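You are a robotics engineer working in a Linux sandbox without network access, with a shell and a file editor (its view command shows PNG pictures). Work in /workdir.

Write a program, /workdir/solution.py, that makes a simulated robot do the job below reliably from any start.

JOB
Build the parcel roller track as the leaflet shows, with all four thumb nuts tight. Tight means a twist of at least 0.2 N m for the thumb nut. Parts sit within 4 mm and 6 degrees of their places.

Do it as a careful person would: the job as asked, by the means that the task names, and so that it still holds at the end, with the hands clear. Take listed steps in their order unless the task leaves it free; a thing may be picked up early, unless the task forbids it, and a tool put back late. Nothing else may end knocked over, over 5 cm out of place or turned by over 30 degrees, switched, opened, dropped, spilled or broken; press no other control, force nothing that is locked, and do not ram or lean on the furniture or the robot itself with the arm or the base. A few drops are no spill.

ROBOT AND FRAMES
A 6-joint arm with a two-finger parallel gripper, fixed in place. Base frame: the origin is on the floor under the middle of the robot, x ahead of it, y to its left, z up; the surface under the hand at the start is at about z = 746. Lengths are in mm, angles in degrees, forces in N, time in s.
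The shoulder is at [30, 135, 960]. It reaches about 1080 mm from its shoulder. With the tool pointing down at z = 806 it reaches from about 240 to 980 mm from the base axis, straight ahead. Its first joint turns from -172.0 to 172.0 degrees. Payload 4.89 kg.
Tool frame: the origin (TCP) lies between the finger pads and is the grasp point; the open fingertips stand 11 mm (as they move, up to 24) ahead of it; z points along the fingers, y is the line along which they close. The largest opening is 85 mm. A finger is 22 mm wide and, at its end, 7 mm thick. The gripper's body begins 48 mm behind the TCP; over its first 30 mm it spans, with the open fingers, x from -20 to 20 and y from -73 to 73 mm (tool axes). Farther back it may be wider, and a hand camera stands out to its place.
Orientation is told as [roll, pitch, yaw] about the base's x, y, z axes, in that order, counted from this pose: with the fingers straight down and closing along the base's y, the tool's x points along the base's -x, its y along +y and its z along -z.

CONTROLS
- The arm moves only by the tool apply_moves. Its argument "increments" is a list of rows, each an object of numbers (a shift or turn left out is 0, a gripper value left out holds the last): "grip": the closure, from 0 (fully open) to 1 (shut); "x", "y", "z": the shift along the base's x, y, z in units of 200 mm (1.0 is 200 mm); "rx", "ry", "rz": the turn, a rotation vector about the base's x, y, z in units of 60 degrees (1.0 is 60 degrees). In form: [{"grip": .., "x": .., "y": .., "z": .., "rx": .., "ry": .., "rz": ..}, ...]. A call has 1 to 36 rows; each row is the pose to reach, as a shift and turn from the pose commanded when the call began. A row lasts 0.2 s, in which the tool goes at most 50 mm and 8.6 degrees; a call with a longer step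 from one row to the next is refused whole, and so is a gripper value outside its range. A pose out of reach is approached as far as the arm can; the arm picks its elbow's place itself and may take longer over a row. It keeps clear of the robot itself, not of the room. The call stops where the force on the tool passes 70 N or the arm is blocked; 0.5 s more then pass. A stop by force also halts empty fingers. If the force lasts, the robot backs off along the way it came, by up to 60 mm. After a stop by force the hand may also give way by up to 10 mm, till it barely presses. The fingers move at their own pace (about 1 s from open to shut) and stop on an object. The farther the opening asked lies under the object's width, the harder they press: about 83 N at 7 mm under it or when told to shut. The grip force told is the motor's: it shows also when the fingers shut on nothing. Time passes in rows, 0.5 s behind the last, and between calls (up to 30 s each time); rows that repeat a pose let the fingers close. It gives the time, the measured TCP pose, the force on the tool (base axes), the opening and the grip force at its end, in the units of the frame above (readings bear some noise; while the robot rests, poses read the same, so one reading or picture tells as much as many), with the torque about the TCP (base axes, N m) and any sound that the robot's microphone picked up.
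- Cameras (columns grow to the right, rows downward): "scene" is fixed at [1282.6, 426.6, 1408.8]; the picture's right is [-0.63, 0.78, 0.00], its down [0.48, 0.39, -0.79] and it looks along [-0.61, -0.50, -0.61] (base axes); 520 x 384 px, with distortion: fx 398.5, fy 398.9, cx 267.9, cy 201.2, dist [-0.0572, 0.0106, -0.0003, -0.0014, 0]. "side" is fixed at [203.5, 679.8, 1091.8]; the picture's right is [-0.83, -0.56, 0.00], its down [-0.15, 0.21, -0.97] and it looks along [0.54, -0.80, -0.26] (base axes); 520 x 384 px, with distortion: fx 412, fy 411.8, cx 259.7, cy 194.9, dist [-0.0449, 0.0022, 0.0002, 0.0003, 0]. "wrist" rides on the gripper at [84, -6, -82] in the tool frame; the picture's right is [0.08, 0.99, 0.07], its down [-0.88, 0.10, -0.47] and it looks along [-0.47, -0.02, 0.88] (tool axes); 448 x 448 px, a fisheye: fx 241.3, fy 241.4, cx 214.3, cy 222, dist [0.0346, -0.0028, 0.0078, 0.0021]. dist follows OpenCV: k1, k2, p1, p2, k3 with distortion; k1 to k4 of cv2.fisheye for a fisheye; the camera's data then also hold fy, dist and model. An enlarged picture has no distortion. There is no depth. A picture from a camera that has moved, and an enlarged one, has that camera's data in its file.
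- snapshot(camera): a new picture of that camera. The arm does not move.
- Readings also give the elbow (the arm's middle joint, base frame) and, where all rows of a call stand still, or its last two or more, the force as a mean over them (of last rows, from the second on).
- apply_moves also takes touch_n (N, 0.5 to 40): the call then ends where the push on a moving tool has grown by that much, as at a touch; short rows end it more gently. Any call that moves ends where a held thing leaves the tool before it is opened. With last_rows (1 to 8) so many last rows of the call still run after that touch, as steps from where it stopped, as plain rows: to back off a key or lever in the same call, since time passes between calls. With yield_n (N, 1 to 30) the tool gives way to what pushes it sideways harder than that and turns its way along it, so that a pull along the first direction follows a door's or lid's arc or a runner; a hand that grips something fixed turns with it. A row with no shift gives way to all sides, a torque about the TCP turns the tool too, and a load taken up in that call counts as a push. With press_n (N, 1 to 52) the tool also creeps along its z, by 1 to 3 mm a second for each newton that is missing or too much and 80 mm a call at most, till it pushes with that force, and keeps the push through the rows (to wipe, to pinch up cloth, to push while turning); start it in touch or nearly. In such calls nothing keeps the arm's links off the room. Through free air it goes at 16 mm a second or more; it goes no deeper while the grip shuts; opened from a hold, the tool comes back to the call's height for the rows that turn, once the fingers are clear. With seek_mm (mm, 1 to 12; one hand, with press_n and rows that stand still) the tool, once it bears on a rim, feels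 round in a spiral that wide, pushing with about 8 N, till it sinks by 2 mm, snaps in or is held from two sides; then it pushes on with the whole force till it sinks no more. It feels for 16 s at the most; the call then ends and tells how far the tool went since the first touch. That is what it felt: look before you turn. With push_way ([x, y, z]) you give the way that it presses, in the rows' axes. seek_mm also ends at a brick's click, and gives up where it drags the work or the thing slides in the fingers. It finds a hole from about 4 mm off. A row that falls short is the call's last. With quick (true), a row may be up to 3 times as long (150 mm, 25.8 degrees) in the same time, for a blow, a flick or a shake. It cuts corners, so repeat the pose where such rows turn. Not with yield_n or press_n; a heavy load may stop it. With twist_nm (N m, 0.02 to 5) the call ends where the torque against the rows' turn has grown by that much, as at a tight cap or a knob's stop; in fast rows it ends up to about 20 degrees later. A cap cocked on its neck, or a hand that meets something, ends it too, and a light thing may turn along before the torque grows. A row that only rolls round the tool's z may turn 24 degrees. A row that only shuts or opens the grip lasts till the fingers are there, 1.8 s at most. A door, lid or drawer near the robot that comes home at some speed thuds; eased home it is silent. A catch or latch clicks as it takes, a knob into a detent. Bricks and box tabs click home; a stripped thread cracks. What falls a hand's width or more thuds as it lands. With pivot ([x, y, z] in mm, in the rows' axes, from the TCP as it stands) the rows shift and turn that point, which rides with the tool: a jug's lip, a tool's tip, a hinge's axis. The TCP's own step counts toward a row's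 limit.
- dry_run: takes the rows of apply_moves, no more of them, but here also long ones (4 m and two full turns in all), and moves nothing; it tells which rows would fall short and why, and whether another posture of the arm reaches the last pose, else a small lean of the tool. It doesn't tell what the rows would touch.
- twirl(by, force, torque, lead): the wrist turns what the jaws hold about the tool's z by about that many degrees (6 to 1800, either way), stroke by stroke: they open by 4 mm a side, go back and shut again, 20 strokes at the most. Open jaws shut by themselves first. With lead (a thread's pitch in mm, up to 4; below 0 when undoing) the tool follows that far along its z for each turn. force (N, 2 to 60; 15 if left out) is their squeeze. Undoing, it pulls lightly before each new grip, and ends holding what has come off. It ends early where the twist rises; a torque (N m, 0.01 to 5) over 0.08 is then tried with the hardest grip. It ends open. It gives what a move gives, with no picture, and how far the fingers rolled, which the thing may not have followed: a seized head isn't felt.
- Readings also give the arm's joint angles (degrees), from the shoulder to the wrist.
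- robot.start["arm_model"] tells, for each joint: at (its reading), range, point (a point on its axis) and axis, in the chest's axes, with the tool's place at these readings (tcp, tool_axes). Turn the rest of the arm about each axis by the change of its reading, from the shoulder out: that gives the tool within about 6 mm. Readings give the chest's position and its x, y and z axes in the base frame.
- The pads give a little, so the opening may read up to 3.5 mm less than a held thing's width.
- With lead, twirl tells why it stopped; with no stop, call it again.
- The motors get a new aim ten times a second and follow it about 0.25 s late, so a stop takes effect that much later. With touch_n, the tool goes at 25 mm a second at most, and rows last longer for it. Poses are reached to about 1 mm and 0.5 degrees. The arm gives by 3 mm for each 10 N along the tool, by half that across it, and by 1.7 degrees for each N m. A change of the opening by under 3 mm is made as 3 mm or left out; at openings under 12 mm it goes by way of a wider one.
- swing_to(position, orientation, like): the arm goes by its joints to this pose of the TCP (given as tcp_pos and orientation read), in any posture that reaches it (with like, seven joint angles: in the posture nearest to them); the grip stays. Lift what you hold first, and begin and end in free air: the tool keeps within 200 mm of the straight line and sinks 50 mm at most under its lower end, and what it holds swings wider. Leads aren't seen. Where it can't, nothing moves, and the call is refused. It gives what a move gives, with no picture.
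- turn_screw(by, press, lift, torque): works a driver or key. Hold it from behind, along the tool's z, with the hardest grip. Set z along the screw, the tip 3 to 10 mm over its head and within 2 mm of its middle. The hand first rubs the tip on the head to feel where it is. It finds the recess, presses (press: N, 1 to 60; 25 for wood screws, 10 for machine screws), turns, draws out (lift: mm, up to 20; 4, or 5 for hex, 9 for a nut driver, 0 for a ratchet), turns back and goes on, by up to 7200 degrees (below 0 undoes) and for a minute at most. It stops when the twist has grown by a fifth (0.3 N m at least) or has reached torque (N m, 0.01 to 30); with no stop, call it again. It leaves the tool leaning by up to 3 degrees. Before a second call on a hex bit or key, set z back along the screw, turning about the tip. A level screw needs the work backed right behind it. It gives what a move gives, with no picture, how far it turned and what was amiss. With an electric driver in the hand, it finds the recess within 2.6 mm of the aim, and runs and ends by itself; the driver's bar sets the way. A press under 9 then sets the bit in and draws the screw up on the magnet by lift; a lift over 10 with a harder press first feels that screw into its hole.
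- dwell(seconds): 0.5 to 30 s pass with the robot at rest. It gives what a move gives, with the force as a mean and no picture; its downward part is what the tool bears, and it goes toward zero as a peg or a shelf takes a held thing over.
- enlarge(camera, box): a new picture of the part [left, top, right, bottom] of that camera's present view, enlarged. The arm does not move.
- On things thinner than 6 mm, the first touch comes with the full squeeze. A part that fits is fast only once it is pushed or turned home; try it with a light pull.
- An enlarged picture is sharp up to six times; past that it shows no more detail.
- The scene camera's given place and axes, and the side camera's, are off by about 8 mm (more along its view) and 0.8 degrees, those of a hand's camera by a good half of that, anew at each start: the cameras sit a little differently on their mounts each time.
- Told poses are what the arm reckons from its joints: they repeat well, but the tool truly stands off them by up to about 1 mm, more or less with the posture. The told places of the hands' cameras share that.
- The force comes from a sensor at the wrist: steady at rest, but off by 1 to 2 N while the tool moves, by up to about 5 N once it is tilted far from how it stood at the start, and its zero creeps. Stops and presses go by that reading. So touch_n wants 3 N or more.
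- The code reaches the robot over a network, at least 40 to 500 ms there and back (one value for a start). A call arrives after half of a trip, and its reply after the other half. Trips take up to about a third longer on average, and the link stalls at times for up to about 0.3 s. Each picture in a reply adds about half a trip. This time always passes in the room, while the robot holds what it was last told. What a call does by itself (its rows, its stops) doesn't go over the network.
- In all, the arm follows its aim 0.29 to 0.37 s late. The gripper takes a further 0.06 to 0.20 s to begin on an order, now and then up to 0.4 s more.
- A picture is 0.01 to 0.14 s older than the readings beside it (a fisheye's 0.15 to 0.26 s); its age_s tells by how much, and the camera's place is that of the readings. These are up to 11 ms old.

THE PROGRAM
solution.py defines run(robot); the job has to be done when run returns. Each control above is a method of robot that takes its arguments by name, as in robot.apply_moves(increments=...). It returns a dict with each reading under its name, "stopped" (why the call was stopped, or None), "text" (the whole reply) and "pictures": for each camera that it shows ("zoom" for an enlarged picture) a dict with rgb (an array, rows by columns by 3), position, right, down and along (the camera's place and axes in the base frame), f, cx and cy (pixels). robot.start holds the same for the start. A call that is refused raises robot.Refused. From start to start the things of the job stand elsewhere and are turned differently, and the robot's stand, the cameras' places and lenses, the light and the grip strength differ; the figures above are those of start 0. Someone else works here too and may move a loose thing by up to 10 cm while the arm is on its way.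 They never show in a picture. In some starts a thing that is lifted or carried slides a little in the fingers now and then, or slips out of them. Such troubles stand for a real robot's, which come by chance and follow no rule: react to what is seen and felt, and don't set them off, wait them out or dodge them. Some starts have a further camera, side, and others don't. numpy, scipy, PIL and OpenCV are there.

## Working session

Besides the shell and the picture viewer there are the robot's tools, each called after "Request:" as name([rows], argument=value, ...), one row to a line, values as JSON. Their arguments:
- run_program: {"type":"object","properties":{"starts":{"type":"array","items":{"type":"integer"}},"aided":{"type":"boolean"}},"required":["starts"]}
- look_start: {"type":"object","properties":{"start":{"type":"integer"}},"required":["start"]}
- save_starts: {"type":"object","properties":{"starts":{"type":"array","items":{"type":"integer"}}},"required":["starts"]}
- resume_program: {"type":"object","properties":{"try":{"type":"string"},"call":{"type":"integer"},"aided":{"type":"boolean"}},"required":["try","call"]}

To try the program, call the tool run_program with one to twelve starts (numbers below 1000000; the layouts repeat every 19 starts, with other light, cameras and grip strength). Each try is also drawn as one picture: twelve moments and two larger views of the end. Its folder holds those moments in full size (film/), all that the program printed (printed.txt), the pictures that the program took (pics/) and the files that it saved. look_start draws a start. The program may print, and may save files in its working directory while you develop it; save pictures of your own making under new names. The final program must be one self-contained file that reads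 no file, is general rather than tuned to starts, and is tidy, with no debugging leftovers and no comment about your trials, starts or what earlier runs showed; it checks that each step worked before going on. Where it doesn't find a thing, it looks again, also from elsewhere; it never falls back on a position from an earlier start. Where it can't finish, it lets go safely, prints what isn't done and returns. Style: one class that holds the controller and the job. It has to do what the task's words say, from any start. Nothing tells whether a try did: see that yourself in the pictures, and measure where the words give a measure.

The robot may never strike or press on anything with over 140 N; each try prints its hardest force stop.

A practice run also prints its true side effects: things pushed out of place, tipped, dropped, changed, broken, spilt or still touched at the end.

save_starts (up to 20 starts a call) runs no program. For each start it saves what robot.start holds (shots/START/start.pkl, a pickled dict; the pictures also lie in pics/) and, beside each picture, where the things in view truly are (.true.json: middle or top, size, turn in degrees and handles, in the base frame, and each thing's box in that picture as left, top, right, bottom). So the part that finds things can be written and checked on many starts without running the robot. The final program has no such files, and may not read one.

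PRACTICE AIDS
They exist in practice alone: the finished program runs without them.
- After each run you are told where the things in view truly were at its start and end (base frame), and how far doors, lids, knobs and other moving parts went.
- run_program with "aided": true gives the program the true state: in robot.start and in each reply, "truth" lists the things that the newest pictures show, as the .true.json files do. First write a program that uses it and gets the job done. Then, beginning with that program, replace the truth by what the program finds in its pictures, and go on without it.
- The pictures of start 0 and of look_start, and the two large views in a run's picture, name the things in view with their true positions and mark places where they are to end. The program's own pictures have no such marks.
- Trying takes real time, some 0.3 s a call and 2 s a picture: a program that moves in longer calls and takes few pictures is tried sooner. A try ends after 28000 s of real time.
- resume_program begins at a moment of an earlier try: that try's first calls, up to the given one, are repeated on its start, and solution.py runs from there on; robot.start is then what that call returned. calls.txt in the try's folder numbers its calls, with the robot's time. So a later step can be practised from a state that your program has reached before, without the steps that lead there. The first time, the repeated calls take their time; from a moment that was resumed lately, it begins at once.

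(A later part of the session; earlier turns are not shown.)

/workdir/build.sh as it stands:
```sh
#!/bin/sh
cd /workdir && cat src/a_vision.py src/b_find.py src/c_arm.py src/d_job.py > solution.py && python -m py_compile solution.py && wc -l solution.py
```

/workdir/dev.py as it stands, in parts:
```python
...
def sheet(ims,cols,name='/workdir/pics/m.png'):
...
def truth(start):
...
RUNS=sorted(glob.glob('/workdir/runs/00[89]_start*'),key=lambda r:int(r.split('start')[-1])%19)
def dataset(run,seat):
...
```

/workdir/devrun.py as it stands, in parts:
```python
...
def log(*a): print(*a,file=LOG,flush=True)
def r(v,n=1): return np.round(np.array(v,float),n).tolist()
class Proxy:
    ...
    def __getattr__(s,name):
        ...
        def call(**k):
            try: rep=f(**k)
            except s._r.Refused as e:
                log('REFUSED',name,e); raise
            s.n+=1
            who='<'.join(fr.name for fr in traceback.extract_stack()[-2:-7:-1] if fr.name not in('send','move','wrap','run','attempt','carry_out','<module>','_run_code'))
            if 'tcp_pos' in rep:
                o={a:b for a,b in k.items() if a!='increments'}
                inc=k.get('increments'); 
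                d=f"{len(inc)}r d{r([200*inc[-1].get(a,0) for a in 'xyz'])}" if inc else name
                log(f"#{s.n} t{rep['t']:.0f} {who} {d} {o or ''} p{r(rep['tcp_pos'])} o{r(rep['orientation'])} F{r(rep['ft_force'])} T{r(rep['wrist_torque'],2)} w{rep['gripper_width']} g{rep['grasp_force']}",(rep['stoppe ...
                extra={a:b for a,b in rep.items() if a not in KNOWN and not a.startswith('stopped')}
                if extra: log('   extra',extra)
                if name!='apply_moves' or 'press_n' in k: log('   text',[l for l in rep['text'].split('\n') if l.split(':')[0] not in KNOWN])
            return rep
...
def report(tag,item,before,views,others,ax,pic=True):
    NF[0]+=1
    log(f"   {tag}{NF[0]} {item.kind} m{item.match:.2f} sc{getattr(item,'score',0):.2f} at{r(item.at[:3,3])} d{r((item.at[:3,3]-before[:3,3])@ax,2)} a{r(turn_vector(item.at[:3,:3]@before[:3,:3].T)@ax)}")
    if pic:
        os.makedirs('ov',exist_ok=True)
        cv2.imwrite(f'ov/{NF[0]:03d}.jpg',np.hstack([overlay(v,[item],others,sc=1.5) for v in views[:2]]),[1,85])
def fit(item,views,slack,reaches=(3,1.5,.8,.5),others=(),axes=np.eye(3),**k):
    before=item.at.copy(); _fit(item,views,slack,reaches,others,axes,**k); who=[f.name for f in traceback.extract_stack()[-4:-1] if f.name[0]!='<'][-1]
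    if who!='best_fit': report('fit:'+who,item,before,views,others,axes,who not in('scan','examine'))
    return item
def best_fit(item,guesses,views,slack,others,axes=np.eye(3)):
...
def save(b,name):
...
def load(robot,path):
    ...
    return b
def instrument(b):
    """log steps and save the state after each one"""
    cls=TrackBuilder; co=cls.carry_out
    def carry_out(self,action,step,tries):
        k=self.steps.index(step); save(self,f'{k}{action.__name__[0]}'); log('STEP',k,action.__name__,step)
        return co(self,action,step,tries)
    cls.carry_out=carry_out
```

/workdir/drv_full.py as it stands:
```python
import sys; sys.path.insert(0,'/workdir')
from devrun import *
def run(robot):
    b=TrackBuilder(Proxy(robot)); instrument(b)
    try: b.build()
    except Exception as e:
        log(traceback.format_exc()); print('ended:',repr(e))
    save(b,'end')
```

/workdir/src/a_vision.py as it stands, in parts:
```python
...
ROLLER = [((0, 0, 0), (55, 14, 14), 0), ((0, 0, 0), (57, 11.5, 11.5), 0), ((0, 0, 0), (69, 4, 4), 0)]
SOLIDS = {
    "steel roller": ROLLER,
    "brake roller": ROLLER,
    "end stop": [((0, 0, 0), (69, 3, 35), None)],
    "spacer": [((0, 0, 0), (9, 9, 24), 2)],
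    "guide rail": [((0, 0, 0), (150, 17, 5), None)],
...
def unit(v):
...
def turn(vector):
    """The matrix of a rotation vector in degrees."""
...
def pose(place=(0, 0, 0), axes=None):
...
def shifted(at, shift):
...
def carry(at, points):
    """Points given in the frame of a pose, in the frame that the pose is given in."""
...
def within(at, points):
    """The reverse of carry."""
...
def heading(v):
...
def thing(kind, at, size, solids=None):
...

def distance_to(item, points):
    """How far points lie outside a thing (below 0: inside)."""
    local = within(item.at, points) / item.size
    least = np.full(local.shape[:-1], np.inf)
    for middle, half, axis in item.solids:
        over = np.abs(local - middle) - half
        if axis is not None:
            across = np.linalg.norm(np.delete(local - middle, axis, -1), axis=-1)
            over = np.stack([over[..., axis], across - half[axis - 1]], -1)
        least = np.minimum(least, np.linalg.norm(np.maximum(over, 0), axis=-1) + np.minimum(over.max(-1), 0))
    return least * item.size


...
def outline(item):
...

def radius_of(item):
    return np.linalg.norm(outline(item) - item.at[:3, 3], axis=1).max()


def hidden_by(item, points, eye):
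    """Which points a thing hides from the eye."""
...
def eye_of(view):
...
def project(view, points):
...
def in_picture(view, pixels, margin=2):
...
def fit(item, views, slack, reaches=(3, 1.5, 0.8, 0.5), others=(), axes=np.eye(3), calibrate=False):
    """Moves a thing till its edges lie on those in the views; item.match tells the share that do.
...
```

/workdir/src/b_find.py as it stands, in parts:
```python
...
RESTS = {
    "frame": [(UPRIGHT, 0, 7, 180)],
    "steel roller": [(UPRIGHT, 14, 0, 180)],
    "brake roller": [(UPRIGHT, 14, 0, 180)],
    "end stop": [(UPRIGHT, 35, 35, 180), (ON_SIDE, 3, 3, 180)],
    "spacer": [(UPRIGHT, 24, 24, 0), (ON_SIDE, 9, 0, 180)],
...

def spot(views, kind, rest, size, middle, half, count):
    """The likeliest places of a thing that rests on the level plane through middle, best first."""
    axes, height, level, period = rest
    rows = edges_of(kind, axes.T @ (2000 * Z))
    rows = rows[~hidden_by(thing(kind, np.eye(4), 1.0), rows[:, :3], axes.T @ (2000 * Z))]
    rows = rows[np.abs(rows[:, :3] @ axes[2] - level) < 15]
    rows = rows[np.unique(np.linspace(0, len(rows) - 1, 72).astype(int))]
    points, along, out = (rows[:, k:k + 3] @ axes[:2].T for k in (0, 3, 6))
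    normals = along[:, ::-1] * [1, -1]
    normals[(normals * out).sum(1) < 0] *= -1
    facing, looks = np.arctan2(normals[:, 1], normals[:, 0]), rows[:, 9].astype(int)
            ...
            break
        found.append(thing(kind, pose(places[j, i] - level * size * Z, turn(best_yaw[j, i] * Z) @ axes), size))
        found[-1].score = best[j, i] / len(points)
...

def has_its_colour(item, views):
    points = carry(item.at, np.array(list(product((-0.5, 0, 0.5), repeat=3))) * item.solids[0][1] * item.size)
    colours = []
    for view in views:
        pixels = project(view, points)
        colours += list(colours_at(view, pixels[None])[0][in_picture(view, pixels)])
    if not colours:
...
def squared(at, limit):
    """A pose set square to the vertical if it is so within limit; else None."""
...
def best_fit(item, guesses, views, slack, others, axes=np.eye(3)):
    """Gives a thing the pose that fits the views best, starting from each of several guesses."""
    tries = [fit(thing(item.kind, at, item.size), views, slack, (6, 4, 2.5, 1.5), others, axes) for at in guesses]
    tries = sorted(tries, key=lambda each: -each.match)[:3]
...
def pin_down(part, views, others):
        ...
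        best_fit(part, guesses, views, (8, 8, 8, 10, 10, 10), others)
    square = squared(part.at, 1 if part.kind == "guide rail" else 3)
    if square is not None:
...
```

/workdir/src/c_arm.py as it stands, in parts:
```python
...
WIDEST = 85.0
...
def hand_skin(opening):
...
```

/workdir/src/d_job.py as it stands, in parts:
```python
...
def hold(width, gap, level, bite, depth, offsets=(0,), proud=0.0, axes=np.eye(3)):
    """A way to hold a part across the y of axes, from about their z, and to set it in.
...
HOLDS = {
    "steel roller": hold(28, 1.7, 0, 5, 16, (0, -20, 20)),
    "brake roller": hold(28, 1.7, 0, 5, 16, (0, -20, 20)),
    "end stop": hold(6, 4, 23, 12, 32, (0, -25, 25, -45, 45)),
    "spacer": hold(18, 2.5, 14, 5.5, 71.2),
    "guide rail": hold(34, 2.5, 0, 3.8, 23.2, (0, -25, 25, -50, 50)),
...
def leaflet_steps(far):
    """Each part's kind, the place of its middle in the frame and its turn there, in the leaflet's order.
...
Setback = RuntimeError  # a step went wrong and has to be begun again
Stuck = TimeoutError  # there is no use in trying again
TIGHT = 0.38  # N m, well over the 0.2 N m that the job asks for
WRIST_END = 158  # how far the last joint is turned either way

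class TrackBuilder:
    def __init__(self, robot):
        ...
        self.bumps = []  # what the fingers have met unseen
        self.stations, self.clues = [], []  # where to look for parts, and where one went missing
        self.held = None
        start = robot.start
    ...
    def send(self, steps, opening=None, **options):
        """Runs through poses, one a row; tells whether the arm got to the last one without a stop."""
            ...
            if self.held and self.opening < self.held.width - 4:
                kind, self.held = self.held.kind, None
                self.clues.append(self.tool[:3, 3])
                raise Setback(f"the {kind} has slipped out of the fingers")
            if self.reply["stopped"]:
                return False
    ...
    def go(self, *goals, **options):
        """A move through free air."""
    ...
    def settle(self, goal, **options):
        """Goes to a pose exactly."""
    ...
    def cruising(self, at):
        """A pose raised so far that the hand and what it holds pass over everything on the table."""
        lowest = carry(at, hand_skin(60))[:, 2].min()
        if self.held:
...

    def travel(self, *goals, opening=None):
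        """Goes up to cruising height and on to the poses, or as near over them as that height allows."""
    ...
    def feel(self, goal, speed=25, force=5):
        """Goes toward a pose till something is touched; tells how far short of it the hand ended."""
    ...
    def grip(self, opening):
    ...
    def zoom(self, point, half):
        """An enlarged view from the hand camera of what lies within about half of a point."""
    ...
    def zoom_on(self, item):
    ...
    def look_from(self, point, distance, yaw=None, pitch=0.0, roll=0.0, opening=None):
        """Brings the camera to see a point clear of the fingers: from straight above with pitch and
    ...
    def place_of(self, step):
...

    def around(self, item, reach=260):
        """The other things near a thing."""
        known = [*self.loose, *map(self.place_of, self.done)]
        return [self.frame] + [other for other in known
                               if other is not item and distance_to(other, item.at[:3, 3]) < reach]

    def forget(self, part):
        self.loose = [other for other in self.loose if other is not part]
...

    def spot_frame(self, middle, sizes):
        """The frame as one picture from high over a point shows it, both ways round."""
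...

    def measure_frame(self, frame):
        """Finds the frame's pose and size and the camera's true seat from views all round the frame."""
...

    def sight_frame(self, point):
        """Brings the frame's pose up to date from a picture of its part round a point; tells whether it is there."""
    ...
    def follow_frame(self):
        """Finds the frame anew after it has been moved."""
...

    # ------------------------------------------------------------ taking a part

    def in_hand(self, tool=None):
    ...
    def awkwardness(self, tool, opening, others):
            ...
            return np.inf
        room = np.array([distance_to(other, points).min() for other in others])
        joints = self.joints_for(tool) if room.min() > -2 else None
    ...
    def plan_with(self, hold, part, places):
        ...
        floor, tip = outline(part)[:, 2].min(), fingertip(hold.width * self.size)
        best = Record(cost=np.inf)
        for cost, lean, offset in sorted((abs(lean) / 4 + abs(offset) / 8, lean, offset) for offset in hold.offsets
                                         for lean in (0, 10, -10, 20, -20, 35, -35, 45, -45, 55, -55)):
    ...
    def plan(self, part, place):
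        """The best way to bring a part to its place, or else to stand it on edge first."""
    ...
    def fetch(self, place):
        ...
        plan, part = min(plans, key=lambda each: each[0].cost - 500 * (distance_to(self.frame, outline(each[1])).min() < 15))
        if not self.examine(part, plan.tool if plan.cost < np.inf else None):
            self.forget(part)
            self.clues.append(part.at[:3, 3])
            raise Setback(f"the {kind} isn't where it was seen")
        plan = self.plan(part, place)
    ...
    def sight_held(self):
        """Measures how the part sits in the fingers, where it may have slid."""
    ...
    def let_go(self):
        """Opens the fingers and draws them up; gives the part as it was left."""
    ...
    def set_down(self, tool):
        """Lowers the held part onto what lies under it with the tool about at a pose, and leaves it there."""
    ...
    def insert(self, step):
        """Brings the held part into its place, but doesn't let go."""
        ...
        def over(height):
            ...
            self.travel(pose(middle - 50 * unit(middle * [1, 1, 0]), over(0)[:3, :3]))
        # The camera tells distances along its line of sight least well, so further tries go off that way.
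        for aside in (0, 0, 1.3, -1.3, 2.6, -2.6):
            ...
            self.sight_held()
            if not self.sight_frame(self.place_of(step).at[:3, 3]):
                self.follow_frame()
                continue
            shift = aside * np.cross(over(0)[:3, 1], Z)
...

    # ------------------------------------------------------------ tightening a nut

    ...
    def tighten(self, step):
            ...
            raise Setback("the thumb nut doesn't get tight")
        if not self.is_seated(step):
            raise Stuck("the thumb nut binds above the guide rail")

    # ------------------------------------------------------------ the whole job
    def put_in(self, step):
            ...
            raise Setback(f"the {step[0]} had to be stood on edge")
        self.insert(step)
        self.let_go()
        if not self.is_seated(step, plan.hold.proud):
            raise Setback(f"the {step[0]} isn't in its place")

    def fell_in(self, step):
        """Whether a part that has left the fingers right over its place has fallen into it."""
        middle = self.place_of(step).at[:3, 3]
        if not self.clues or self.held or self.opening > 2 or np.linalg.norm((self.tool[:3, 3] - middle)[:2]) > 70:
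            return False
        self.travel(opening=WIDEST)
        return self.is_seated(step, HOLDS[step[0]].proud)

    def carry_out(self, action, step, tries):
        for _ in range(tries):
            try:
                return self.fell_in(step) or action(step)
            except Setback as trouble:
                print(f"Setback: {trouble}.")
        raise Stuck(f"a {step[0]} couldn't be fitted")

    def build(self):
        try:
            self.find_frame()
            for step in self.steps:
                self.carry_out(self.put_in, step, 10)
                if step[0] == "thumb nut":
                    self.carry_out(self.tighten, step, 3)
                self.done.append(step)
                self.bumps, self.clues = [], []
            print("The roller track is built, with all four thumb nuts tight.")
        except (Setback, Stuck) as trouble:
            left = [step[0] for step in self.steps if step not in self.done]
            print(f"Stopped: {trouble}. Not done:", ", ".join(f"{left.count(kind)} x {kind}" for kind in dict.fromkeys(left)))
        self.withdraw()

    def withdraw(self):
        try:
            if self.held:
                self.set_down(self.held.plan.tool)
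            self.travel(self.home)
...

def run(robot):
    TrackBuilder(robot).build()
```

View /workdir/pics/m.png

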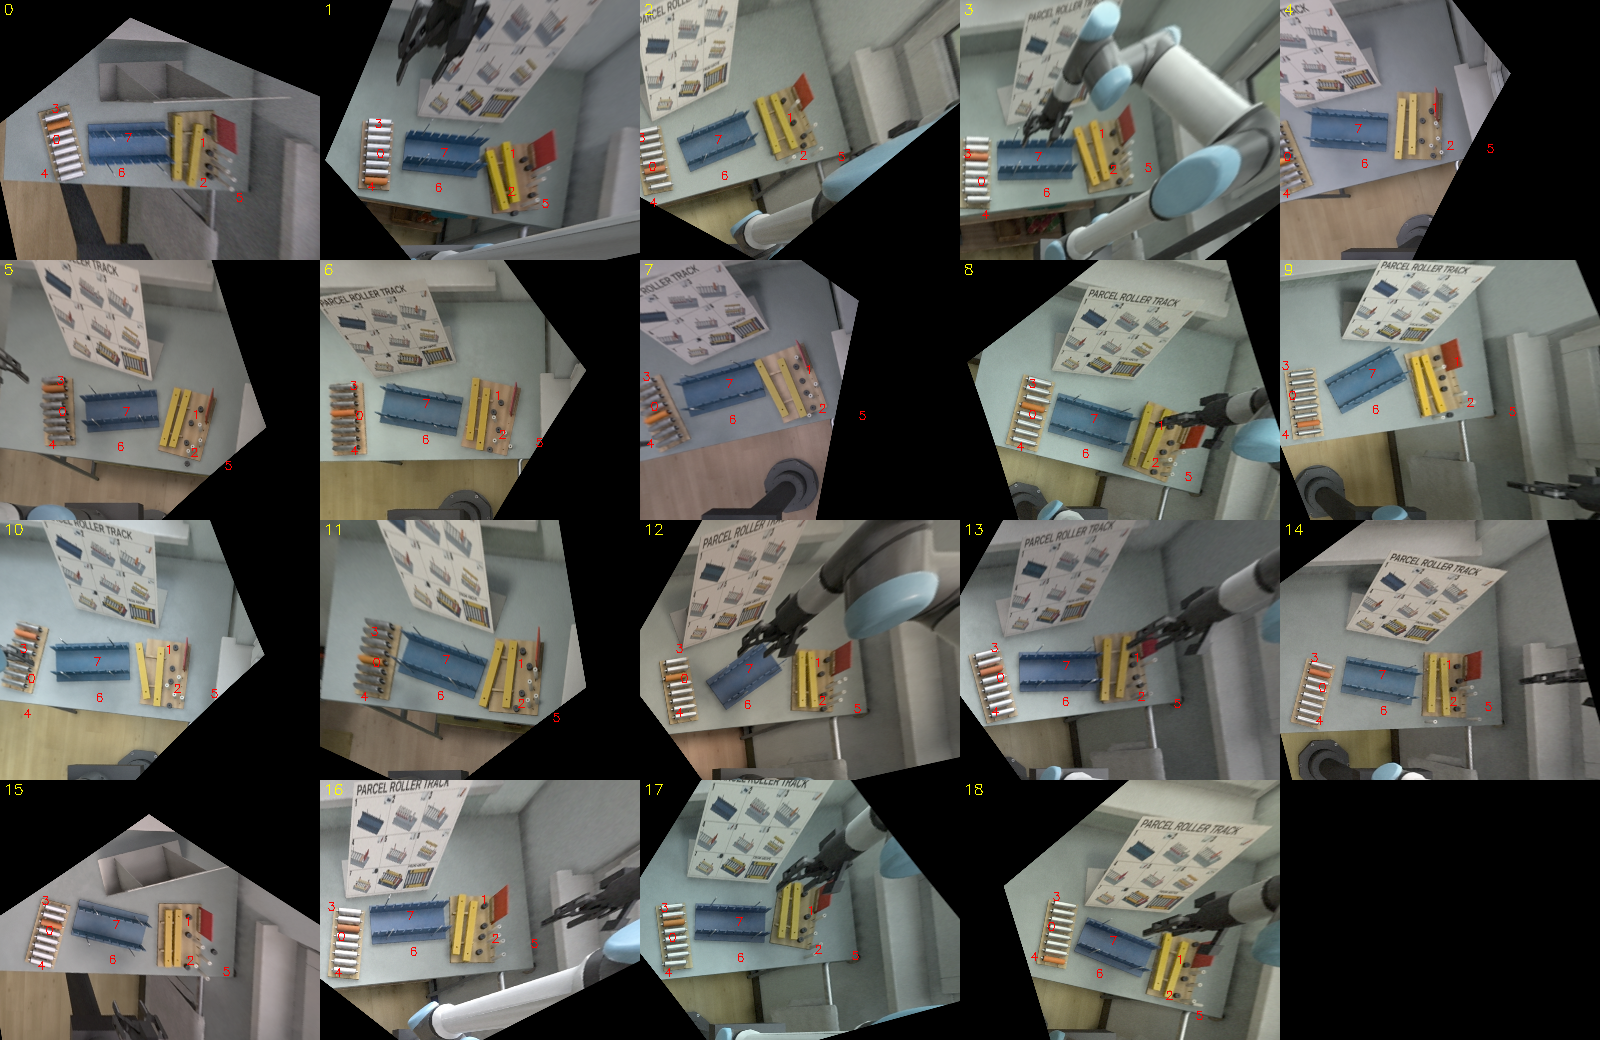

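```bash
cd /workdir && cat >> src/b_find.py <<'E'


def shared_points(views):
    """Where the small marks lie that show in both of two views."""
    sift, rays, marks = cv2.SIFT_create(contrastThreshold=0.015), [], []
    for view in views:
        spots, looks = sift.detectAndCompute(cv2.normalize(view.rgb.mean(2), None, 0, 255, cv2.NORM_MINMAX, cv2.CV_8U), None)
        if len(spots) < 2:
            return np.zeros((0, 3))
        rays.append(unit(np.array([[*(spot.pt - view.centre), view.f] for spot in spots])) @ eye_of(view)[:3, :3].T)
        marks.append(looks)
    pairs = cv2.BFMatcher(crossCheck=True).match(*marks)
    a, b = rays[0][[pair.queryIdx for pair in pairs]], rays[1][[pair.trainIdx for pair in pairs]]
    eye, baseline = eye_of(views[0])[:3, 3], eye_of(views[1])[:3, 3] - eye_of(views[0])[:3, 3]
    across = np.cross(a, b)
    points = eye + a * ((np.cross(baseline, b) * across).sum(1) / ((across ** 2).sum(1) + 1e-12))[:, None]
    return points[np.abs(unit(across) @ baseline) < 3]


def leaflet_among(points, table):
    """The leaflet, an A3 board that leans back by 30 degrees, as a block with its stand; None if no such face is there."""
    points = points[np.abs(points[:, 2] - table - 140) < 115]
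    most, leaflet = 15, None
    for yaw in range(-60, 61, 2) if len(points) else ():
        axes = turn(yaw * Z) @ turn(30 * Y)
        depth, aside, _ = ((points - table * Z) @ axes).T
        on_face = max(np.abs(depth - depth[:, None]) < 6, key=sum)
        if on_face.sum() > most:
            most, (right, left) = on_face.sum(), np.percentile(aside[on_face], (2, 98))
            foot = table * Z + axes @ [depth[on_face].mean(), (right + left) / 2, 0]
            half = max(420 - (left - right) / 2, 220)
            leaflet = thing("leaflet", pose(foot, axes), 1.0, [((100, 0, 150), (100, half, 150), None)])
    return leaflet
E
cat > t22.py <<'E'
from dev import *
C=pickle.load(open('cal.pkl','rb')); print(type(C), list(C)[:2] if isinstance(C,dict) else C[0])
ims=[]
for run in RUNS:
    seat=Record(error=np.eye(4)); D=dataset(run,seat); s=int(run.split('start')[-1]); z=[t for t in truth(s) if 'frame' in t['name']][0]['centre'][2]-39
    V=[D['leaf'][0],D['over'][0]]; t=time.time(); P=shared_points(V); L=leaflet_among(P,z)
    print(s,len(P),np.linalg.norm(V[0].told[:3,3]-V[1].told[:3,3]).round(),None if L is None else (L.at[:2,3].round(),round(heading(L.at[:3,0])),round(L.solids[0][1][1]),(np.abs(within(L.at,P)[:,0])<6).sum()),round(time.time()-t,1))
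    im=V[0].rgb.astype(np.uint8)[:,:,::-1].copy()
    if L is not None:
        h=L.solids[0][1][1]; cv2.polylines(im,[project(V[0],carry(L.at,[[0,-h,0],[0,h,0],[0,h,300],[0,-h,300]])).astype(np.int32)],True,(0,255,0),2)
    ims.append(cv2.resize(im,(224,224),interpolation=cv2.INTER_AREA))
sheet(ims,5)
E
python t22.py | cut -c1-150
```

```text
<class 'dict'> ['/workdir/runs/008_start0', '/workdir/runs/008_start1']
0 37 104.0 (array([ 648., -214.]), -4, 292, np.int64(16)) 0.2
1 134 73.0 (array([ 591., -182.]), -6, 250, np.int64(104)) 0.2
2 37 180.0 (array([694., 119.]), 22, 294, np.int64(32)) 0.1
22 198 180.0 (array([629.,  27.]), 14, 230, np.int64(186)) 0.2
4 94 201.0 (array([672.,  99.]), 16, 246, np.int64(89)) 0.1
5 6 87.0 None 0.1
6 167 46.0 (array([677., -72.]), 6, 306, np.int64(82)) 0.1
7 90 171.0 (array([747., -32.]), 24, 244, np.int64(83)) 0.1
8 134 129.0 (array([ 614., -129.]), -6, 234, np.int64(122)) 0.1
28 68 201.0 (array([753., -16.]), -4, 259, np.int64(67)) 0.1
10 101 80.0 (array([667., -52.]), -12, 264, np.int64(85)) 0.1
11 20 88.0 None 0.1
12 174 37.0 (array([638.,  16.]), 18, 251, np.int64(82)) 0.2
13 208 41.0 (array([677.,  22.]), 6, 243, np.int64(99)) 0.2
14 221 63.0 (array([622.,  -8.]), -12, 264, np.int64(196)) 0.2
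15 163 36.0 (array([ 595., -104.]), -2, 343, np.int64(53)) 0.2
16 122 131.0 (array([629., 109.]), 6, 264, np.int64(97)) 0.2
17 127 74.0 (array([658.,   1.]), -8, 304, np.int64(102)) 0.1
37 90 229.0 (array([ 573., -231.]), -6, 277, np.int64(83)) 0.1
```

View /workdir/pics/m.png

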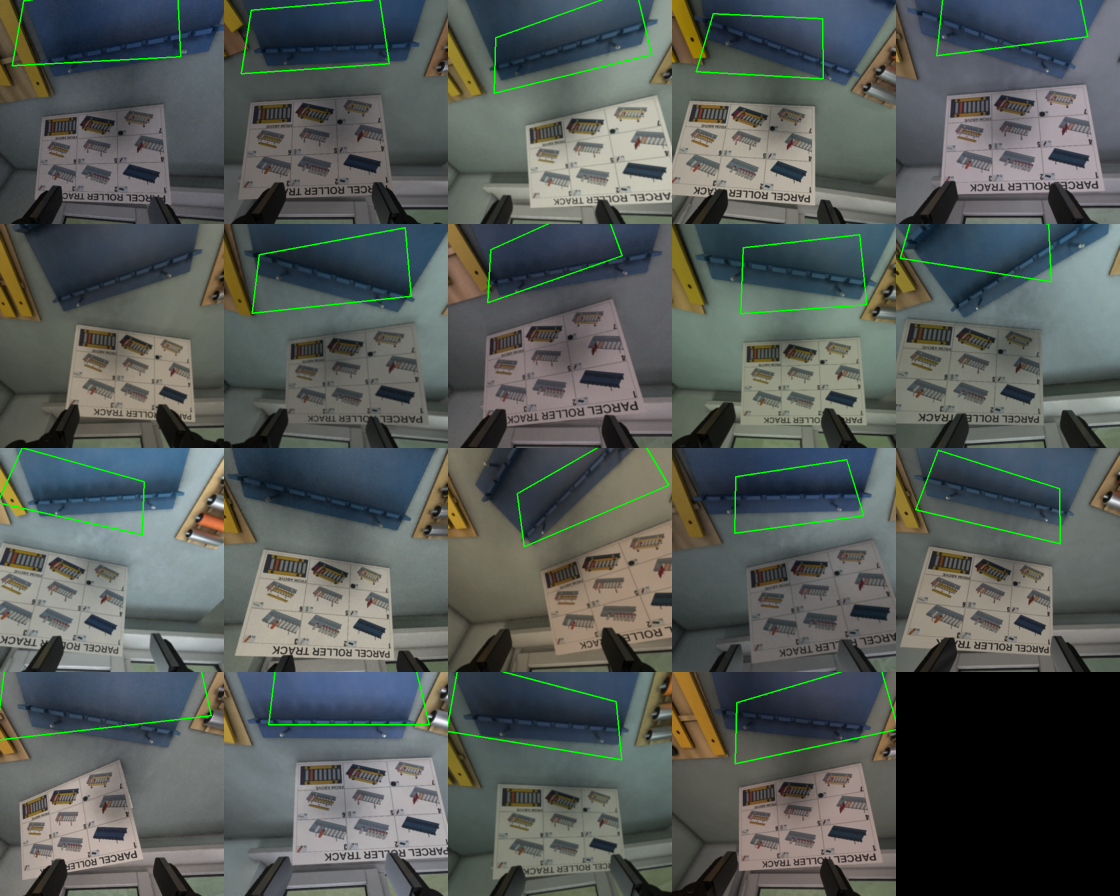

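```bash
cd /workdir && python - <<'E'
s=open('src/b_find.py').read()
s=s.replace("foot = table * Z + axes @ [depth[on_face].mean(), (right + left) / 2, 0]","foot = turn(yaw * Z) @ [depth[on_face].mean() / axes[2, 2], (right + left) / 2, table]")
open('src/b_find.py','w').write(s)
E
python t22.py | cut -c1-100 | head -4; cat t12.py | head -30
```

```text
<class 'dict'> ['/workdir/runs/008_start0', '/workdir/runs/008_start1']
0 37 104.0 (array([ 868., -229.]), -4, 292, np.int64(16)) 0.1
1 134 73.0 (array([ 792., -203.]), -6, 250, np.int64(104)) 0.1
2 37 180.0 (array([906., 205.]), 22, 294, np.int64(32)) 0.1
from dev import *
def tint(item, views):
    half=np.array(item.solids[0][1])
    points = carry(item.at, np.array(list(product((-.5,0,.5),repeat=3)))*half*item.size)
    colours = np.vstack([colours_at(view, project(view, points)[None])[0][in_picture(view, project(view, points))] for view in views])
    if not len(colours): return np.zeros(3)
    r,g,b=np.median(logs(colours),0); return np.array([r-g,r-b,g])
cal=pickle.load(open('cal.pkl','rb')); R=[]
for r in RUNS[int(sys.argv[1])::2]:
    s=int(r.split('start')[-1])
    T=truth(s); f,err=cal[r]; seat=Record(error=err); D=dataset(r,seat)
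    for tag in ('rollers','parts'):
        V=D[tag]
        names={'rollers':('steel roller',),'parts':('spacer','guide rail','end stop')}[tag]
        P=np.mean([np.mean([t['centre'] for t in T if t['name']==n],0) for n in names],0); P[2]=f.at[2,3]
        for kind,n,base in (('steel roller',11,8),('guide rail',4,16),('end stop',4,6),('spacer',7,6),('thumb nut',7,6)):
          for ri,rest in enumerate(RESTS[kind]):
            for c in spot(V,kind,rest,f.size,P+base*Z,250,n):
                if c.score<0.45: continue
                fit(c,V,(5,5,3,.01,.01,5),(2,1.5,1,.7))
                TT=[t for t in T if t['name'].split()[-1]==kind.split()[-1]]
                t=min(TT,key=lambda t:np.linalg.norm(np.array(t['centre'])-c.at[:3,3])) if TT else None
                d=np.linalg.norm(np.array(t['centre'])-c.at[:3,3]) if t else (0 if c.score>0.7 else 99)
                R.append((s,t['name'] if t and d<9 else kind,ri,d,float(c.score),c.match,*tint(c,V),*c.at[:3,3]-[0,0,f.at[2,3]]))
pickle.dump(R,open(f'scan{sys.argv[1]}.pkl','wb'))
```

View /workdir/pics/m.png

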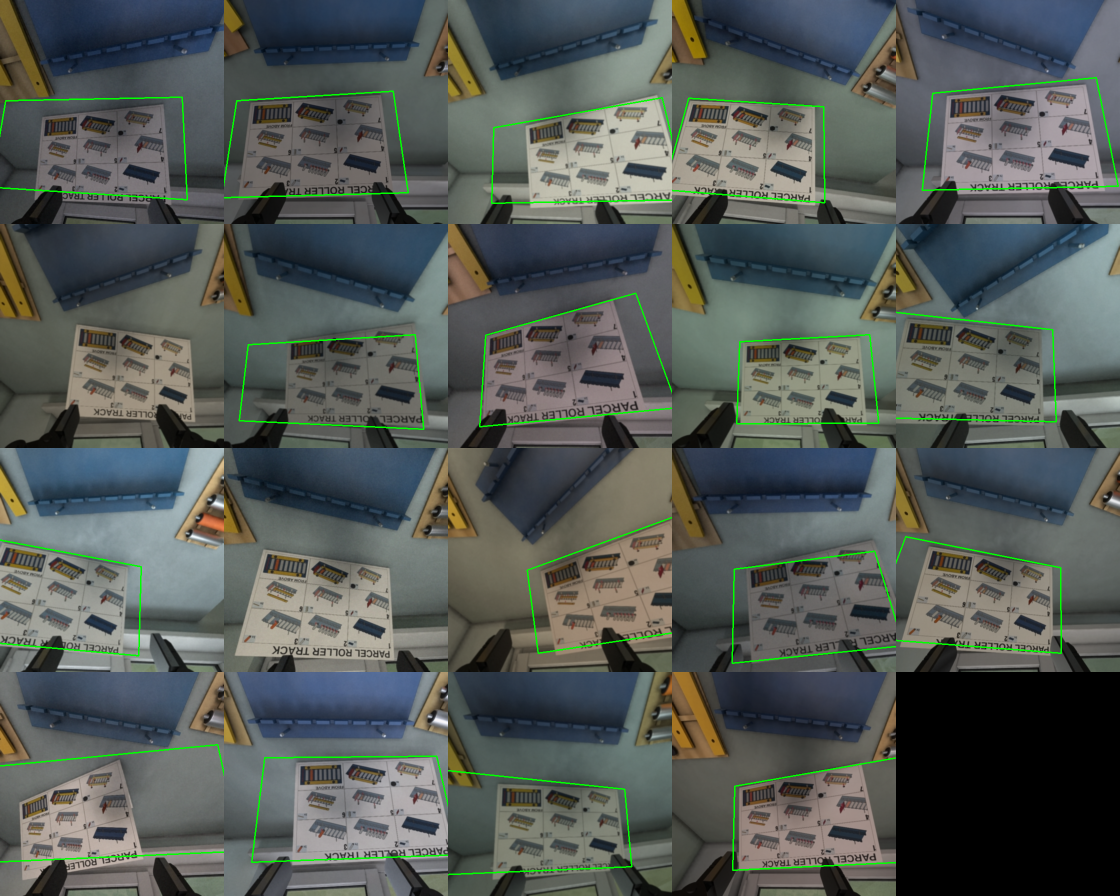

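```bash
cd /workdir && cp -r src src_v1 && python - <<'E'
def sub(s,a,b):
    assert s.count(a)==1,(s.count(a),a); return s.replace(a,b)
def between(s,a,b,new):
    i=s.index(a); j=s.index(b,i); return s[:i]+new+s[j:]
s=open('src/a_vision.py').read()
s=sub(s,'''def distance_to(item, points):''','''def frame_with(steps, at, size):
    """The frame with the parts of some steps built in."""
    solids = list(SOLIDS["frame"])
    for kind, place, yaw in steps:
        order = (1, 0, 2) if yaw else (0, 1, 2)
        solids += [(tuple(np.add(place, middle)), tuple(half[k] for k in order), None if axis is None else order[axis])
                   for middle, half, axis in SOLIDS[kind]]
    return thing("frame", at, size, solids)


def distance_to(item, points):''')
s=sub(s,'''def radius_of(item):''','''def core(item):
    """Points well inside a part."""
    return carry(item.at, np.array(list(product((-0.5, 0, 0.5), repeat=3))) * item.solids[0][1] * item.size)


def radius_of(item):''')
open('src/a_vision.py','w').write(s)

s=open('src/b_find.py').read()
s=sub(s,'''def spot(views, kind, rest, size, middle, half, count):
    """The likeliest places of a thing that rests on the level plane through middle, best first."""
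    axes, height, level, period = rest
''','''def spot(views, model, rest, middle, half, count):
    """The likeliest places of a thing like model that rests on the level plane through middle, best first."""
    kind, size = model.kind, model.size
    axes, height, level, period = rest
''')
s=sub(s,"thing(kind, np.eye(4), 1.0)","thing(kind, np.eye(4), 1.0, model.solids)")
s=sub(s,"@ axes), size))","@ axes), size, model.solids))")
s=sub(s,'''    points = carry(item.at, np.array(list(product((-0.5, 0, 0.5), repeat=3))) * item.solids[0][1] * item.size)
    colours = []
    for view in views:
        pixels = project(view, points)
''','''    colours = []
    for view in views:
        pixels = project(view, core(item))
''')
s=sub(s,"tries = [fit(thing(item.kind, at, item.size), views","tries = [fit(thing(item.kind, at, item.size, item.solids), views")
s=sub(s,'''    square = squared(part.at, 1''','''    # Edges that lie close together can be taken for one another, which a small jolt puts right.
    for jolt in np.random.default_rng(0).normal(0, 2.5, (16, 2, 3)):
        if part.match < 0.85:
            trial = thing(part.kind, part.at @ pose(jolt[0], turn(jolt[1] * min(1, 50 / radius_of(part)))), part.size)
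            if fit(trial, views, (5, 5, 5, 4, 4, 4), (3, 2, 1.5, 1, 0.6, 0.4), others).match > part.match:
                part.at, part.match = trial.at, trial.match
    square = squared(part.at, 1''')
s=sub(s,'''            half = max(420 - (left - right) / 2, 220)
''','')
s=sub(s,"[((100, 0, 150), (100, half, 150), None)]","[((100, 0, 155), (100, 230, 155), None)]")
s=s.replace("spots, looks = sift","keys, looks = sift").replace("len(spots) < 2","len(keys) < 2").replace("[[*(spot.pt - view.centre), view.f] for spot in spots]","[[*(key.pt - view.centre), view.f] for key in keys]")
open('src/b_find.py','w').write(s)

s=open('src/d_job.py').read()
s=sub(s,"Stuck = TimeoutError  # there is no use in trying again\n","")
s=sub(s,'''WRIST_END = 158''','''BOARD = 8.0  # the height of the boards on which the parts are laid out
# Where to look for parts, from the frame's middle.
STATIONS = [(0, 330), (0, -380), (-150, -420), (130, -400), (0, -260), (-130, 330), (130, 330), (-120, 0), (60, 0)]
WRIST_END = 158''')
s=sub(s,'''        self.stations, self.clues = [], []  # where to look for parts, and where one went missing
''','''        self.fixtures = []  # what else the hand has to keep clear of
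        self.stations = list(STATIONS)
        self.clues, self.blanks = [], []  # where a part went missing, and where a close look showed none
''')
s=sub(s,'''                kind, self.held = self.held.kind, None
                self.clues.append(self.tool[:3, 3])
                raise Setback(f"the {kind} has slipped out of the fingers")
''','''                lost, self.held = self.held, None
                self.clues.append(self.tool[:3, 3])
                self.grip(lost.plan.opening)
                raise Setback(f"the {lost.kind} has slipped out of the fingers")
''')
s=between(s,"        lowest = carry(at, hand_skin(60))","    def travel(",'''        points = np.vstack([carry(at, hand_skin(60)), *([outline(self.in_hand(at))] if self.held else [])])
        top = max([self.table + 86 * self.size] + [outline(part)[:, 2].max() for part in self.loose])
        lift = max(0, top + 20 - points[:, 2].min())
        while any(distance_to(fixture, points + lift * Z).min() < 15 for fixture in self.fixtures):
            lift += 10
        return shifted(at, lift * Z)

''')
s=between(s,"    def around(self","    def forget(",'''    def around(self, item, reach=260):
        """The other things near a thing."""
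        return [other for other in (self.frame, *self.fixtures, *self.loose)
                if other is not item and distance_to(other, item.at[:3, 3]) < reach]

''')
s=between(s,"    def spot_frame(self","    def measure_frame(",'''    def spot_frame(self, middle, models):
        """One picture from high over a point, and where it shows the frame; models differ in size."""
        self.look_from(middle, 430)
        views = [self.zoom(middle, 310)]
        spots = [found for model in models for found in spot(views, model, RESTS["frame"][0], middle, 480, 1)]
        return views, max(spots, key=lambda found: found.score, default=None)

    def find_frame(self):
        models = [thing("frame", np.eye(4), size) for size in (0.92, 0.98, 1.04)]
        for x, y in ((660, 0), (620, -200), (620, 200), (780, 0), (520, 0)):
            views, frame = self.spot_frame(np.array([x, y, self.table]), models)
            if frame:
                ways = [fit(thing("frame", frame.at @ pose(axes=turn(yaw * Z)), frame.size), views,
                            (20, 20, 40, 0.01, 0.01, 10), (12, 8, 4, 2)) for yaw in (0, 180)]
                frame = max(ways, key=lambda way: way.match)
                if frame.match > 0.5 and self.measure_frame(frame):
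                    self.steps = leaflet_steps(1 if frame.at[:2, 1] @ frame.at[:2, 3] > 0 else -1)
                    return
        raise Setback("the track frame isn't found")

''')
s=between(s,"    def sight_frame(self","    # ------------------------------------------------------------ taking a part",'''    def sight_frame(self, point, *steps):
        """Brings the frame's pose up to date from a picture of its part round a point, with the parts of
        further steps on it. If it isn't there, it is sought from above, and the answer is False."""
        others = [*self.loose, *([self.in_hand()] if self.held else [])]
        frame = frame_with([*self.done, *steps], self.frame.at, self.size)
        in_place = fit(frame, [self.zoom(point, 130)], (3, 3, 0.05, 0.01, 0.01, 1), (4, 3, 2, 1, 0.6, 0.4), others).match > 0.6
        if not in_place:
            views, found = self.spot_frame(self.frame.at[:3, 3], [frame])
            at = found.at if found else self.frame.at
            at = at @ pose(axes=turn((0 if at[:3, 0] @ self.frame.at[:3, 0] > 0 else 180) * Z))
            guesses = [self.frame.at] + [at @ pose(42 * k * self.size * X) for k in (-1, 0, 1)]
            best_fit(frame, guesses, views, (20, 20, 0.05, 0.01, 0.01, 10), self.loose)
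            if frame.match < 0.5:
                raise Setback("the track frame isn't seen")
        self.frame.at = frame.at
        return in_place

    def find_leaflet(self):
        """Finds the leaflet behind the frame from two views, so that the hand can keep clear of it."""
        for aside in (0, -150, 150):
            point, views = self.frame.at[:3, 3] + [300, aside, 110], []
            for swivel in (-11, 11):
                self.look_from(point, 440, swivel, -45, opening=WIDEST)
                views.append(self.zoom(point, 330))
            leaflet = leaflet_among(shared_points(views), self.table)
            if leaflet and distance_to(leaflet, outline(self.frame)).min() > -10:
                self.fixtures.append(leaflet)
                return

    # ------------------------------------------------------------ finding the parts

    def wanted(self, kind):
        """How many parts of a kind are neither built in nor known to lie somewhere."""
        return (sum(step[0] == kind and step not in self.done for step in self.steps)
                - sum(part.kind == kind for part in self.loose))

    def is_new(self, part, eye):
        """Whether a part is neither inside or behind something known, nor just a known one's image."""
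        points, others = core(part), self.around(part)
        beyond = eye + 1.5 * (points - eye)
        twins = [other for other in (*others, *map(self.place_of, self.done)) if other.solids is part.solids]
        return not (any((distance_to(other, points) < 0).mean() > 0.1 for other in others)
                    or any(hidden_by(other, points, eye).mean() > 0.7 for other in others)
                    or any(hidden_by(twin, beyond, eye).mean() > 0.6 + 0.3 * (part.solids is ROLLER) for twin in twins))

    def candidates(self, views, kind, bases, middle):
        """What looks like a part of a kind, resting at one of some heights over the table; likeliest first."""
        count = sum(SOLIDS[step[0]] is SOLIDS[kind] for step in self.steps) + 4
        found = [part for rest, base in product(RESTS[kind], bases)
                 for part in spot(views, thing(kind, np.eye(4), self.size), rest, middle + base * Z, 250, count)
                 if part.score > 0.45 and has_its_colour(part, views) and self.is_new(part, eye_of(views[0])[:3, 3])]
        for part in found:
            part.score -= 0.1 * sum(np.linalg.norm((part.at[:3, 3] - blank)[:2]) < 15 for blank in self.blanks)
        return sorted(found, key=lambda part: -part.score)

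    def scan(self, point, sought, closely):
        """Looks for missing parts within about 220 mm of a point. Those that are laid out as usual are just
        noted. Others of the kind sought are examined; closely, also faint ones and those on top of things."""
        middle = self.frame.at[:3, 3] + np.clip(point - self.frame.at[:3, 3], (-250, -440, 0), (200, 440, 0))
        self.look_from(middle, 360, 0, opening=WIDEST)
        views = [self.zoom(middle + [a, b, 0], 115) for a, b in product((-110, 110), repeat=2)]
        eye = eye_of(views[0])[:3, 3]

        def is_missing(part):
            return self.wanted(part.kind) > 0 and self.is_new(part, eye)

        for kind in (kind for kind in HOLDS if self.wanted(kind) > 0):
            for part in self.candidates(views, kind, (16 if kind == "guide rail" else 7,), middle):
                if (part.score > (0.66 if kind == "end stop" else 0.72) and part.at[2, 2] > 0.9 and is_missing(part)
                        and distance_to(self.frame, part.at[:3, 3]) > 25
                        and fit(part, views, (5, 5, 3, 0.01, 0.01, 5), (3, 2, 1, 0.7), self.around(part)).match > 0.35):
                    self.loose.append(part)
        tried = []
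        for part in self.candidates(views, sought, (4, 22, 44) if closely else (4,), middle) if self.wanted(sought) > 0 else ():
            at = part.at
            if len(tried) < 3 and (closely or part.score > 0.66) and is_missing(part) and not any(
                    np.linalg.norm((at - other)[:2, 3]) < 20 and np.allclose(at[2, :3], other[2, :3]) for other in tried):
                if self.examine(part, views=views) and is_missing(part):
                    self.loose.append(part)
                else:
                    tried.append(at)
                    self.blanks.append(at[:3, 3])

    def search(self, kind):
        """Looks for the missing parts of a kind: where one went missing, then all round, then closely."""
        while self.clues:
            clue = self.clues.pop()
            for aside in (0 * X, -130 * X, 150 * Y, -150 * Y):
                if self.wanted(kind) > 0:
                    self.scan(clue + aside, kind, True)
        for k in range(2 * len(self.stations)):
            if self.wanted(kind) > 0:
                self.stations.append(self.stations.pop(0))
                self.scan(self.frame.at[:3, 3] + [*self.stations[-1], 0], kind, k >= len(self.stations))

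    def examine(self, part, tool=None, views=()):
        """Measures a part's pose from the side and from over the tool's pose for taking it; tells whether it is there."""
        middle, views = part.at[:3, 3], [view for view in views if in_picture(view, project(view, part.at[:3, 3]))]
        yaw = heading(middle if tool is None else np.cross(tool[:3, 1], Z))
        roll = 20 if (turn(yaw * Z) @ Y) @ (self.frame.at[:3, 3] / 2 - middle) < 0 else -20
        distance = max(230, 2.1 * radius_of(part))
        if self.look_from(middle, distance, yaw, -8, roll, WIDEST):
            views.insert(0, self.zoom_on(part))
        if tool is not None and tool[2, 2] < -0.9:
            self.travel(tool)
        else:
            self.look_from(middle, distance, yaw, -25, -roll / 2)
        views.insert(0, self.zoom_on(part))
        pin_down(part, views, self.around(part))
        latest = fit(thing(part.kind, part.at, part.size), views[:1], (0.5, 0.5, 0.5, 0.1, 0.1, 0.1), (1,), self.around(part))
        return part.match > 0.65 and latest.match > 0.5 and has_its_colour(part, views[:2])

''')
s=sub(s,'''        best = Record(cost=np.inf)
''','''        if part.kind == "thumb nut":  # one finger may come down on the edge of a board beside it
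            floor = max(floor, self.table + BOARD * self.size)
        best = Record(cost=np.inf)
''')
s=sub(s,"room = np.array([distance_to(other, points).min() for other in others])","room = np.array([np.inf] + [distance_to(other, points).min() for other in others])")
s=sub(s,'''            self.clues.append(part.at[:3, 3])
            raise Setback(f"the {kind} isn't where it was seen")''','''            self.clues.append(seen_at)
            self.blanks.append(seen_at)
            raise Setback(f"the {kind} isn't where it was seen")''')
s=sub(s,'''        if not self.examine(part, plan.tool if''','''        seen_at = part.at[:3, 3]
        if not self.examine(part, plan.tool if''')
s=between(s,"        # The camera tells distances along","    # ------------------------------------------------------------ tightening",'''        for _ in range(5):
            self.travel(over(depth + 28))
            self.sight_held()
            if not self.sight_frame(self.place_of(step).at[:3, 3]):
                continue
            self.go(over(depth + 28), over(depth + 3))
            self.settle(over(depth + 3))
            if self.feel(over(depth - 5), speed=8, force=4) < 1.5:
                self.feel(over(hold.proud - 1))
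            bottom, before = over(hold.proud + 2.5)[2, 3], np.inf
            while bottom < self.tool[2, 3] < before - 2:  # it bears on a rim, and the last search got it deeper
                before = self.tool[2, 3]
                self.send([self.aim] * 2, press_n=6, seek_mm=3, push_way=[0, 0, -1])
            if self.tool[2, 3] <= bottom:
                return
            self.go(shifted(self.aim, (over(depth + 10) - self.aim)[2, 3] * Z), speed=80)
        raise Setback(f"the {step[0]} doesn't go into its place")

    def is_seated(self, step, proud=0.0):
        """Whether the pictures show a part in its place, or so far over it. One that is elsewhere counts as loose again."""
        def expected():
            return thing(step[0], shifted(self.place_of(step).at, proud * Z), self.size)

        def near():
            return distance_to(expected(), outline(part)).max() < 3

        self.sight_frame(expected().at[:3, 3], step)
        part = expected()
        fit(part, [self.zoom_on(part)], (2, 2, 0.3, 0.2, 0.2, 1), (3, 2, 1, 0.6), self.around(part))
        if part.match > 0.7 and near():
            return True
        part = expected()
        if not self.examine(part):
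            self.clues.append(expected().at[:3, 3])
            return False
        if not near():
            self.loose.append(part)
        return near()

''')
s=sub(s,'''        if not self.sight_frame(self.place_of(step).at[:3, 3]):
            self.follow_frame()
        nut = self.place_of(step)''','''        self.sight_frame(self.place_of(step).at[:3, 3], step)
        nut = self.place_of(step)''')
s=sub(s,'''        if not self.is_seated(step):
            raise Stuck("the thumb nut binds above the guide rail")
''','')
s=between(s,"        self.insert(step)\n        self.let_go()","def run(robot):",'''        try:
            self.insert(step)
            self.let_go()
        except Setback:
            if self.held or np.linalg.norm((self.tool - self.place_of(step).at)[:2, 3]) > 60:
                raise
            self.travel()  # the part has slipped out over its place, and may have fallen into it
        if not self.is_seated(step, plan.hold.proud):
            raise Setback(f"the {step[0]} isn't in its place")

    def persist(self, tries, action, *arguments):
        """Begins an action again after each setback; tells whether it came to its end."""
        for _ in range(tries):
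            try:
                action(*arguments)
                return True
            except Setback as trouble:
                print(f"Setback: {trouble}.")
        return False

    def mark(self, done):
        self.done, self.frame = done, frame_with(done, self.frame.at, self.size)
        self.bumps, self.clues = [], []

    def inspect(self):
        """Looks over the built track and strikes off what isn't in its place. The rails hide the spacers."""
        for step in [step for step in self.done if step[0] != "spacer"]:
            others = [other for other in self.done if other != step]
            self.look_from(self.place_of(step).at[:3, 3], 260, heading(self.frame.at[:3, 3]), -15, opening=WIDEST)
            self.mark(others)
            if self.is_seated(step):
                self.mark([*others, step])

    def withdraw(self):
        if self.held:
            self.set_down(self.held.plan.tool)
        self.travel(self.home)

    def build(self):
        if self.persist(2, self.find_frame):
            self.persist(2, self.find_leaflet)
            for step in self.steps:
                if not self.persist(12, self.put_in, step):
                    break
                if step[0] == "thumb nut" and not self.persist(3, self.tighten, step):
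                    break
                self.mark([*self.done, step])
            else:
                self.persist(1, self.inspect)
        self.persist(3, self.withdraw)
        left = [step[0] for step in self.steps if step not in self.done]
        print("Not done: " + ", ".join(f"{left.count(kind)} x {kind}" for kind in dict.fromkeys(left)) + "." if left
              else "The roller track is built, with all four thumb nuts tight.")


''')
open('src/d_job.py','w').write(s)

s=open('devrun.py').read()
s=s[:s.index('def instrument')]+'''def pack(views):
    return [Record(**{**v.__dict__,'rgb':cv2.imencode('.jpg',v.rgb.round().astype(np.uint8),[1,97])[1]}) for v in views]
_pin=dev.pin_down
def pin_down(part,views,others):
    before=part.at.copy(); QUIET[0]+=1; _pin(part,views,others); QUIET[0]-=1
    report('pin',part,before,views,others,np.eye(3),part.match<.85)
    if part.match<.85: os.makedirs('cases',exist_ok=True); pickle.dump((part,before,pack(views),others),open(f'cases/{NF[0]:03d}.pkl','wb'))
dev.pin_down=pin_down
def instrument(b):
    """log steps and save the state before each one"""
    cls=TrackBuilder; co=cls.persist
    def persist(self,tries,action,*a):
        k=self.steps.index(a[0]) if a else ''; save(self,f'{k}{action.__name__[0]}'); log('STEP',k,action.__name__,*a)
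        res=co(self,tries,action,*a)
        if action.__name__=='find_leaflet': log('LEAFLET',[(r(f.at[:3,3]),round(heading(f.at[:3,0])),round(distance_to(f,outline(self.frame)).min())) for f in self.fixtures])
        return res
    cls.persist=persist
'''
s=s.replace("NF=[0]","NF=[0]; QUIET=[0]").replace("    NF[0]+=1\n","    if QUIET[0]: return\n    NF[0]+=1\n").replace("'attempt','carry_out',","'persist','put_in','build',")
s=s.replace("who not in('scan','examine'))","who not in('scan','examine') and item.match<.8)")
open('devrun.py','w').write(s)
E
cat >> dev.py <<'E'
def case(f):
    part,before,views,others=pickle.load(open(f,'rb'))
    for v in views: v.rgb=cv2.imdecode(v.rgb,1).astype(np.float32)
    return part,before,views,others
E
./build.sh; python -m pyflakes solution.py 2>&1 | head; cp drv_full.py solution.py; grep -h "roll_to<tighten.*twist.*stopped\|turn_home\|is_seated.*nut" runs/017_start9/log.txt | sed -e 's/.*T\[[^,]*, [^,]*, \([^]]*\)\].*stopped.*/STOP \1/' -e 's/.*T\[[^,]*, [^,]*, \([^]]*\)\].*/\1/' | cut -c1-70 | tr '\n' ' '
```

```text
1306 solution.py
python3.13: No module named pyflakes
   fit:is_seated227 thumb nut m0.94 sc0.00 at[829.4, 195.5, 827.5] d[0 STOP -0.15 0.24 0.26 0.23 1.51    fit:is_seated230 thumb nut m0.93 sc0.00 at[829.9, 195.3, 822.0] d[0    fit:is_seated240 thumb nut m0.92 sc0.00 at[937.1, -8.2, 827.5] d[0. STOP -0.14 0.23 0.26 0.26 0.64 0.39 0.95    fit:is_seated243 thumb nut m0.94 sc0.00 at[936.1, -8.6, 822.0] d[0.    fit:is_seated253 thumb nut m0.98 sc0.00 at[688.0, 120.7, 827.5] d[0 STOP -0.08 0.17 0.17 0.29 0.3 0.38 0.43 0.46 0.36    fit:is_seated256 thumb nut m0.96 sc0.00 at[687.2, 121.2, 822.0] d[0    fit:is_seated266 thumb nut m0.97 sc0.00 at[793.7, -82.6, 827.5] d[1 STOP -0.12 0.27 0.31 0.2 0.34 0.42 0.44 0.6    fit:is_seated269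 thumb nut m0.94 sc0.00 at[792.8, -82.8, 822.0] d[0 
```

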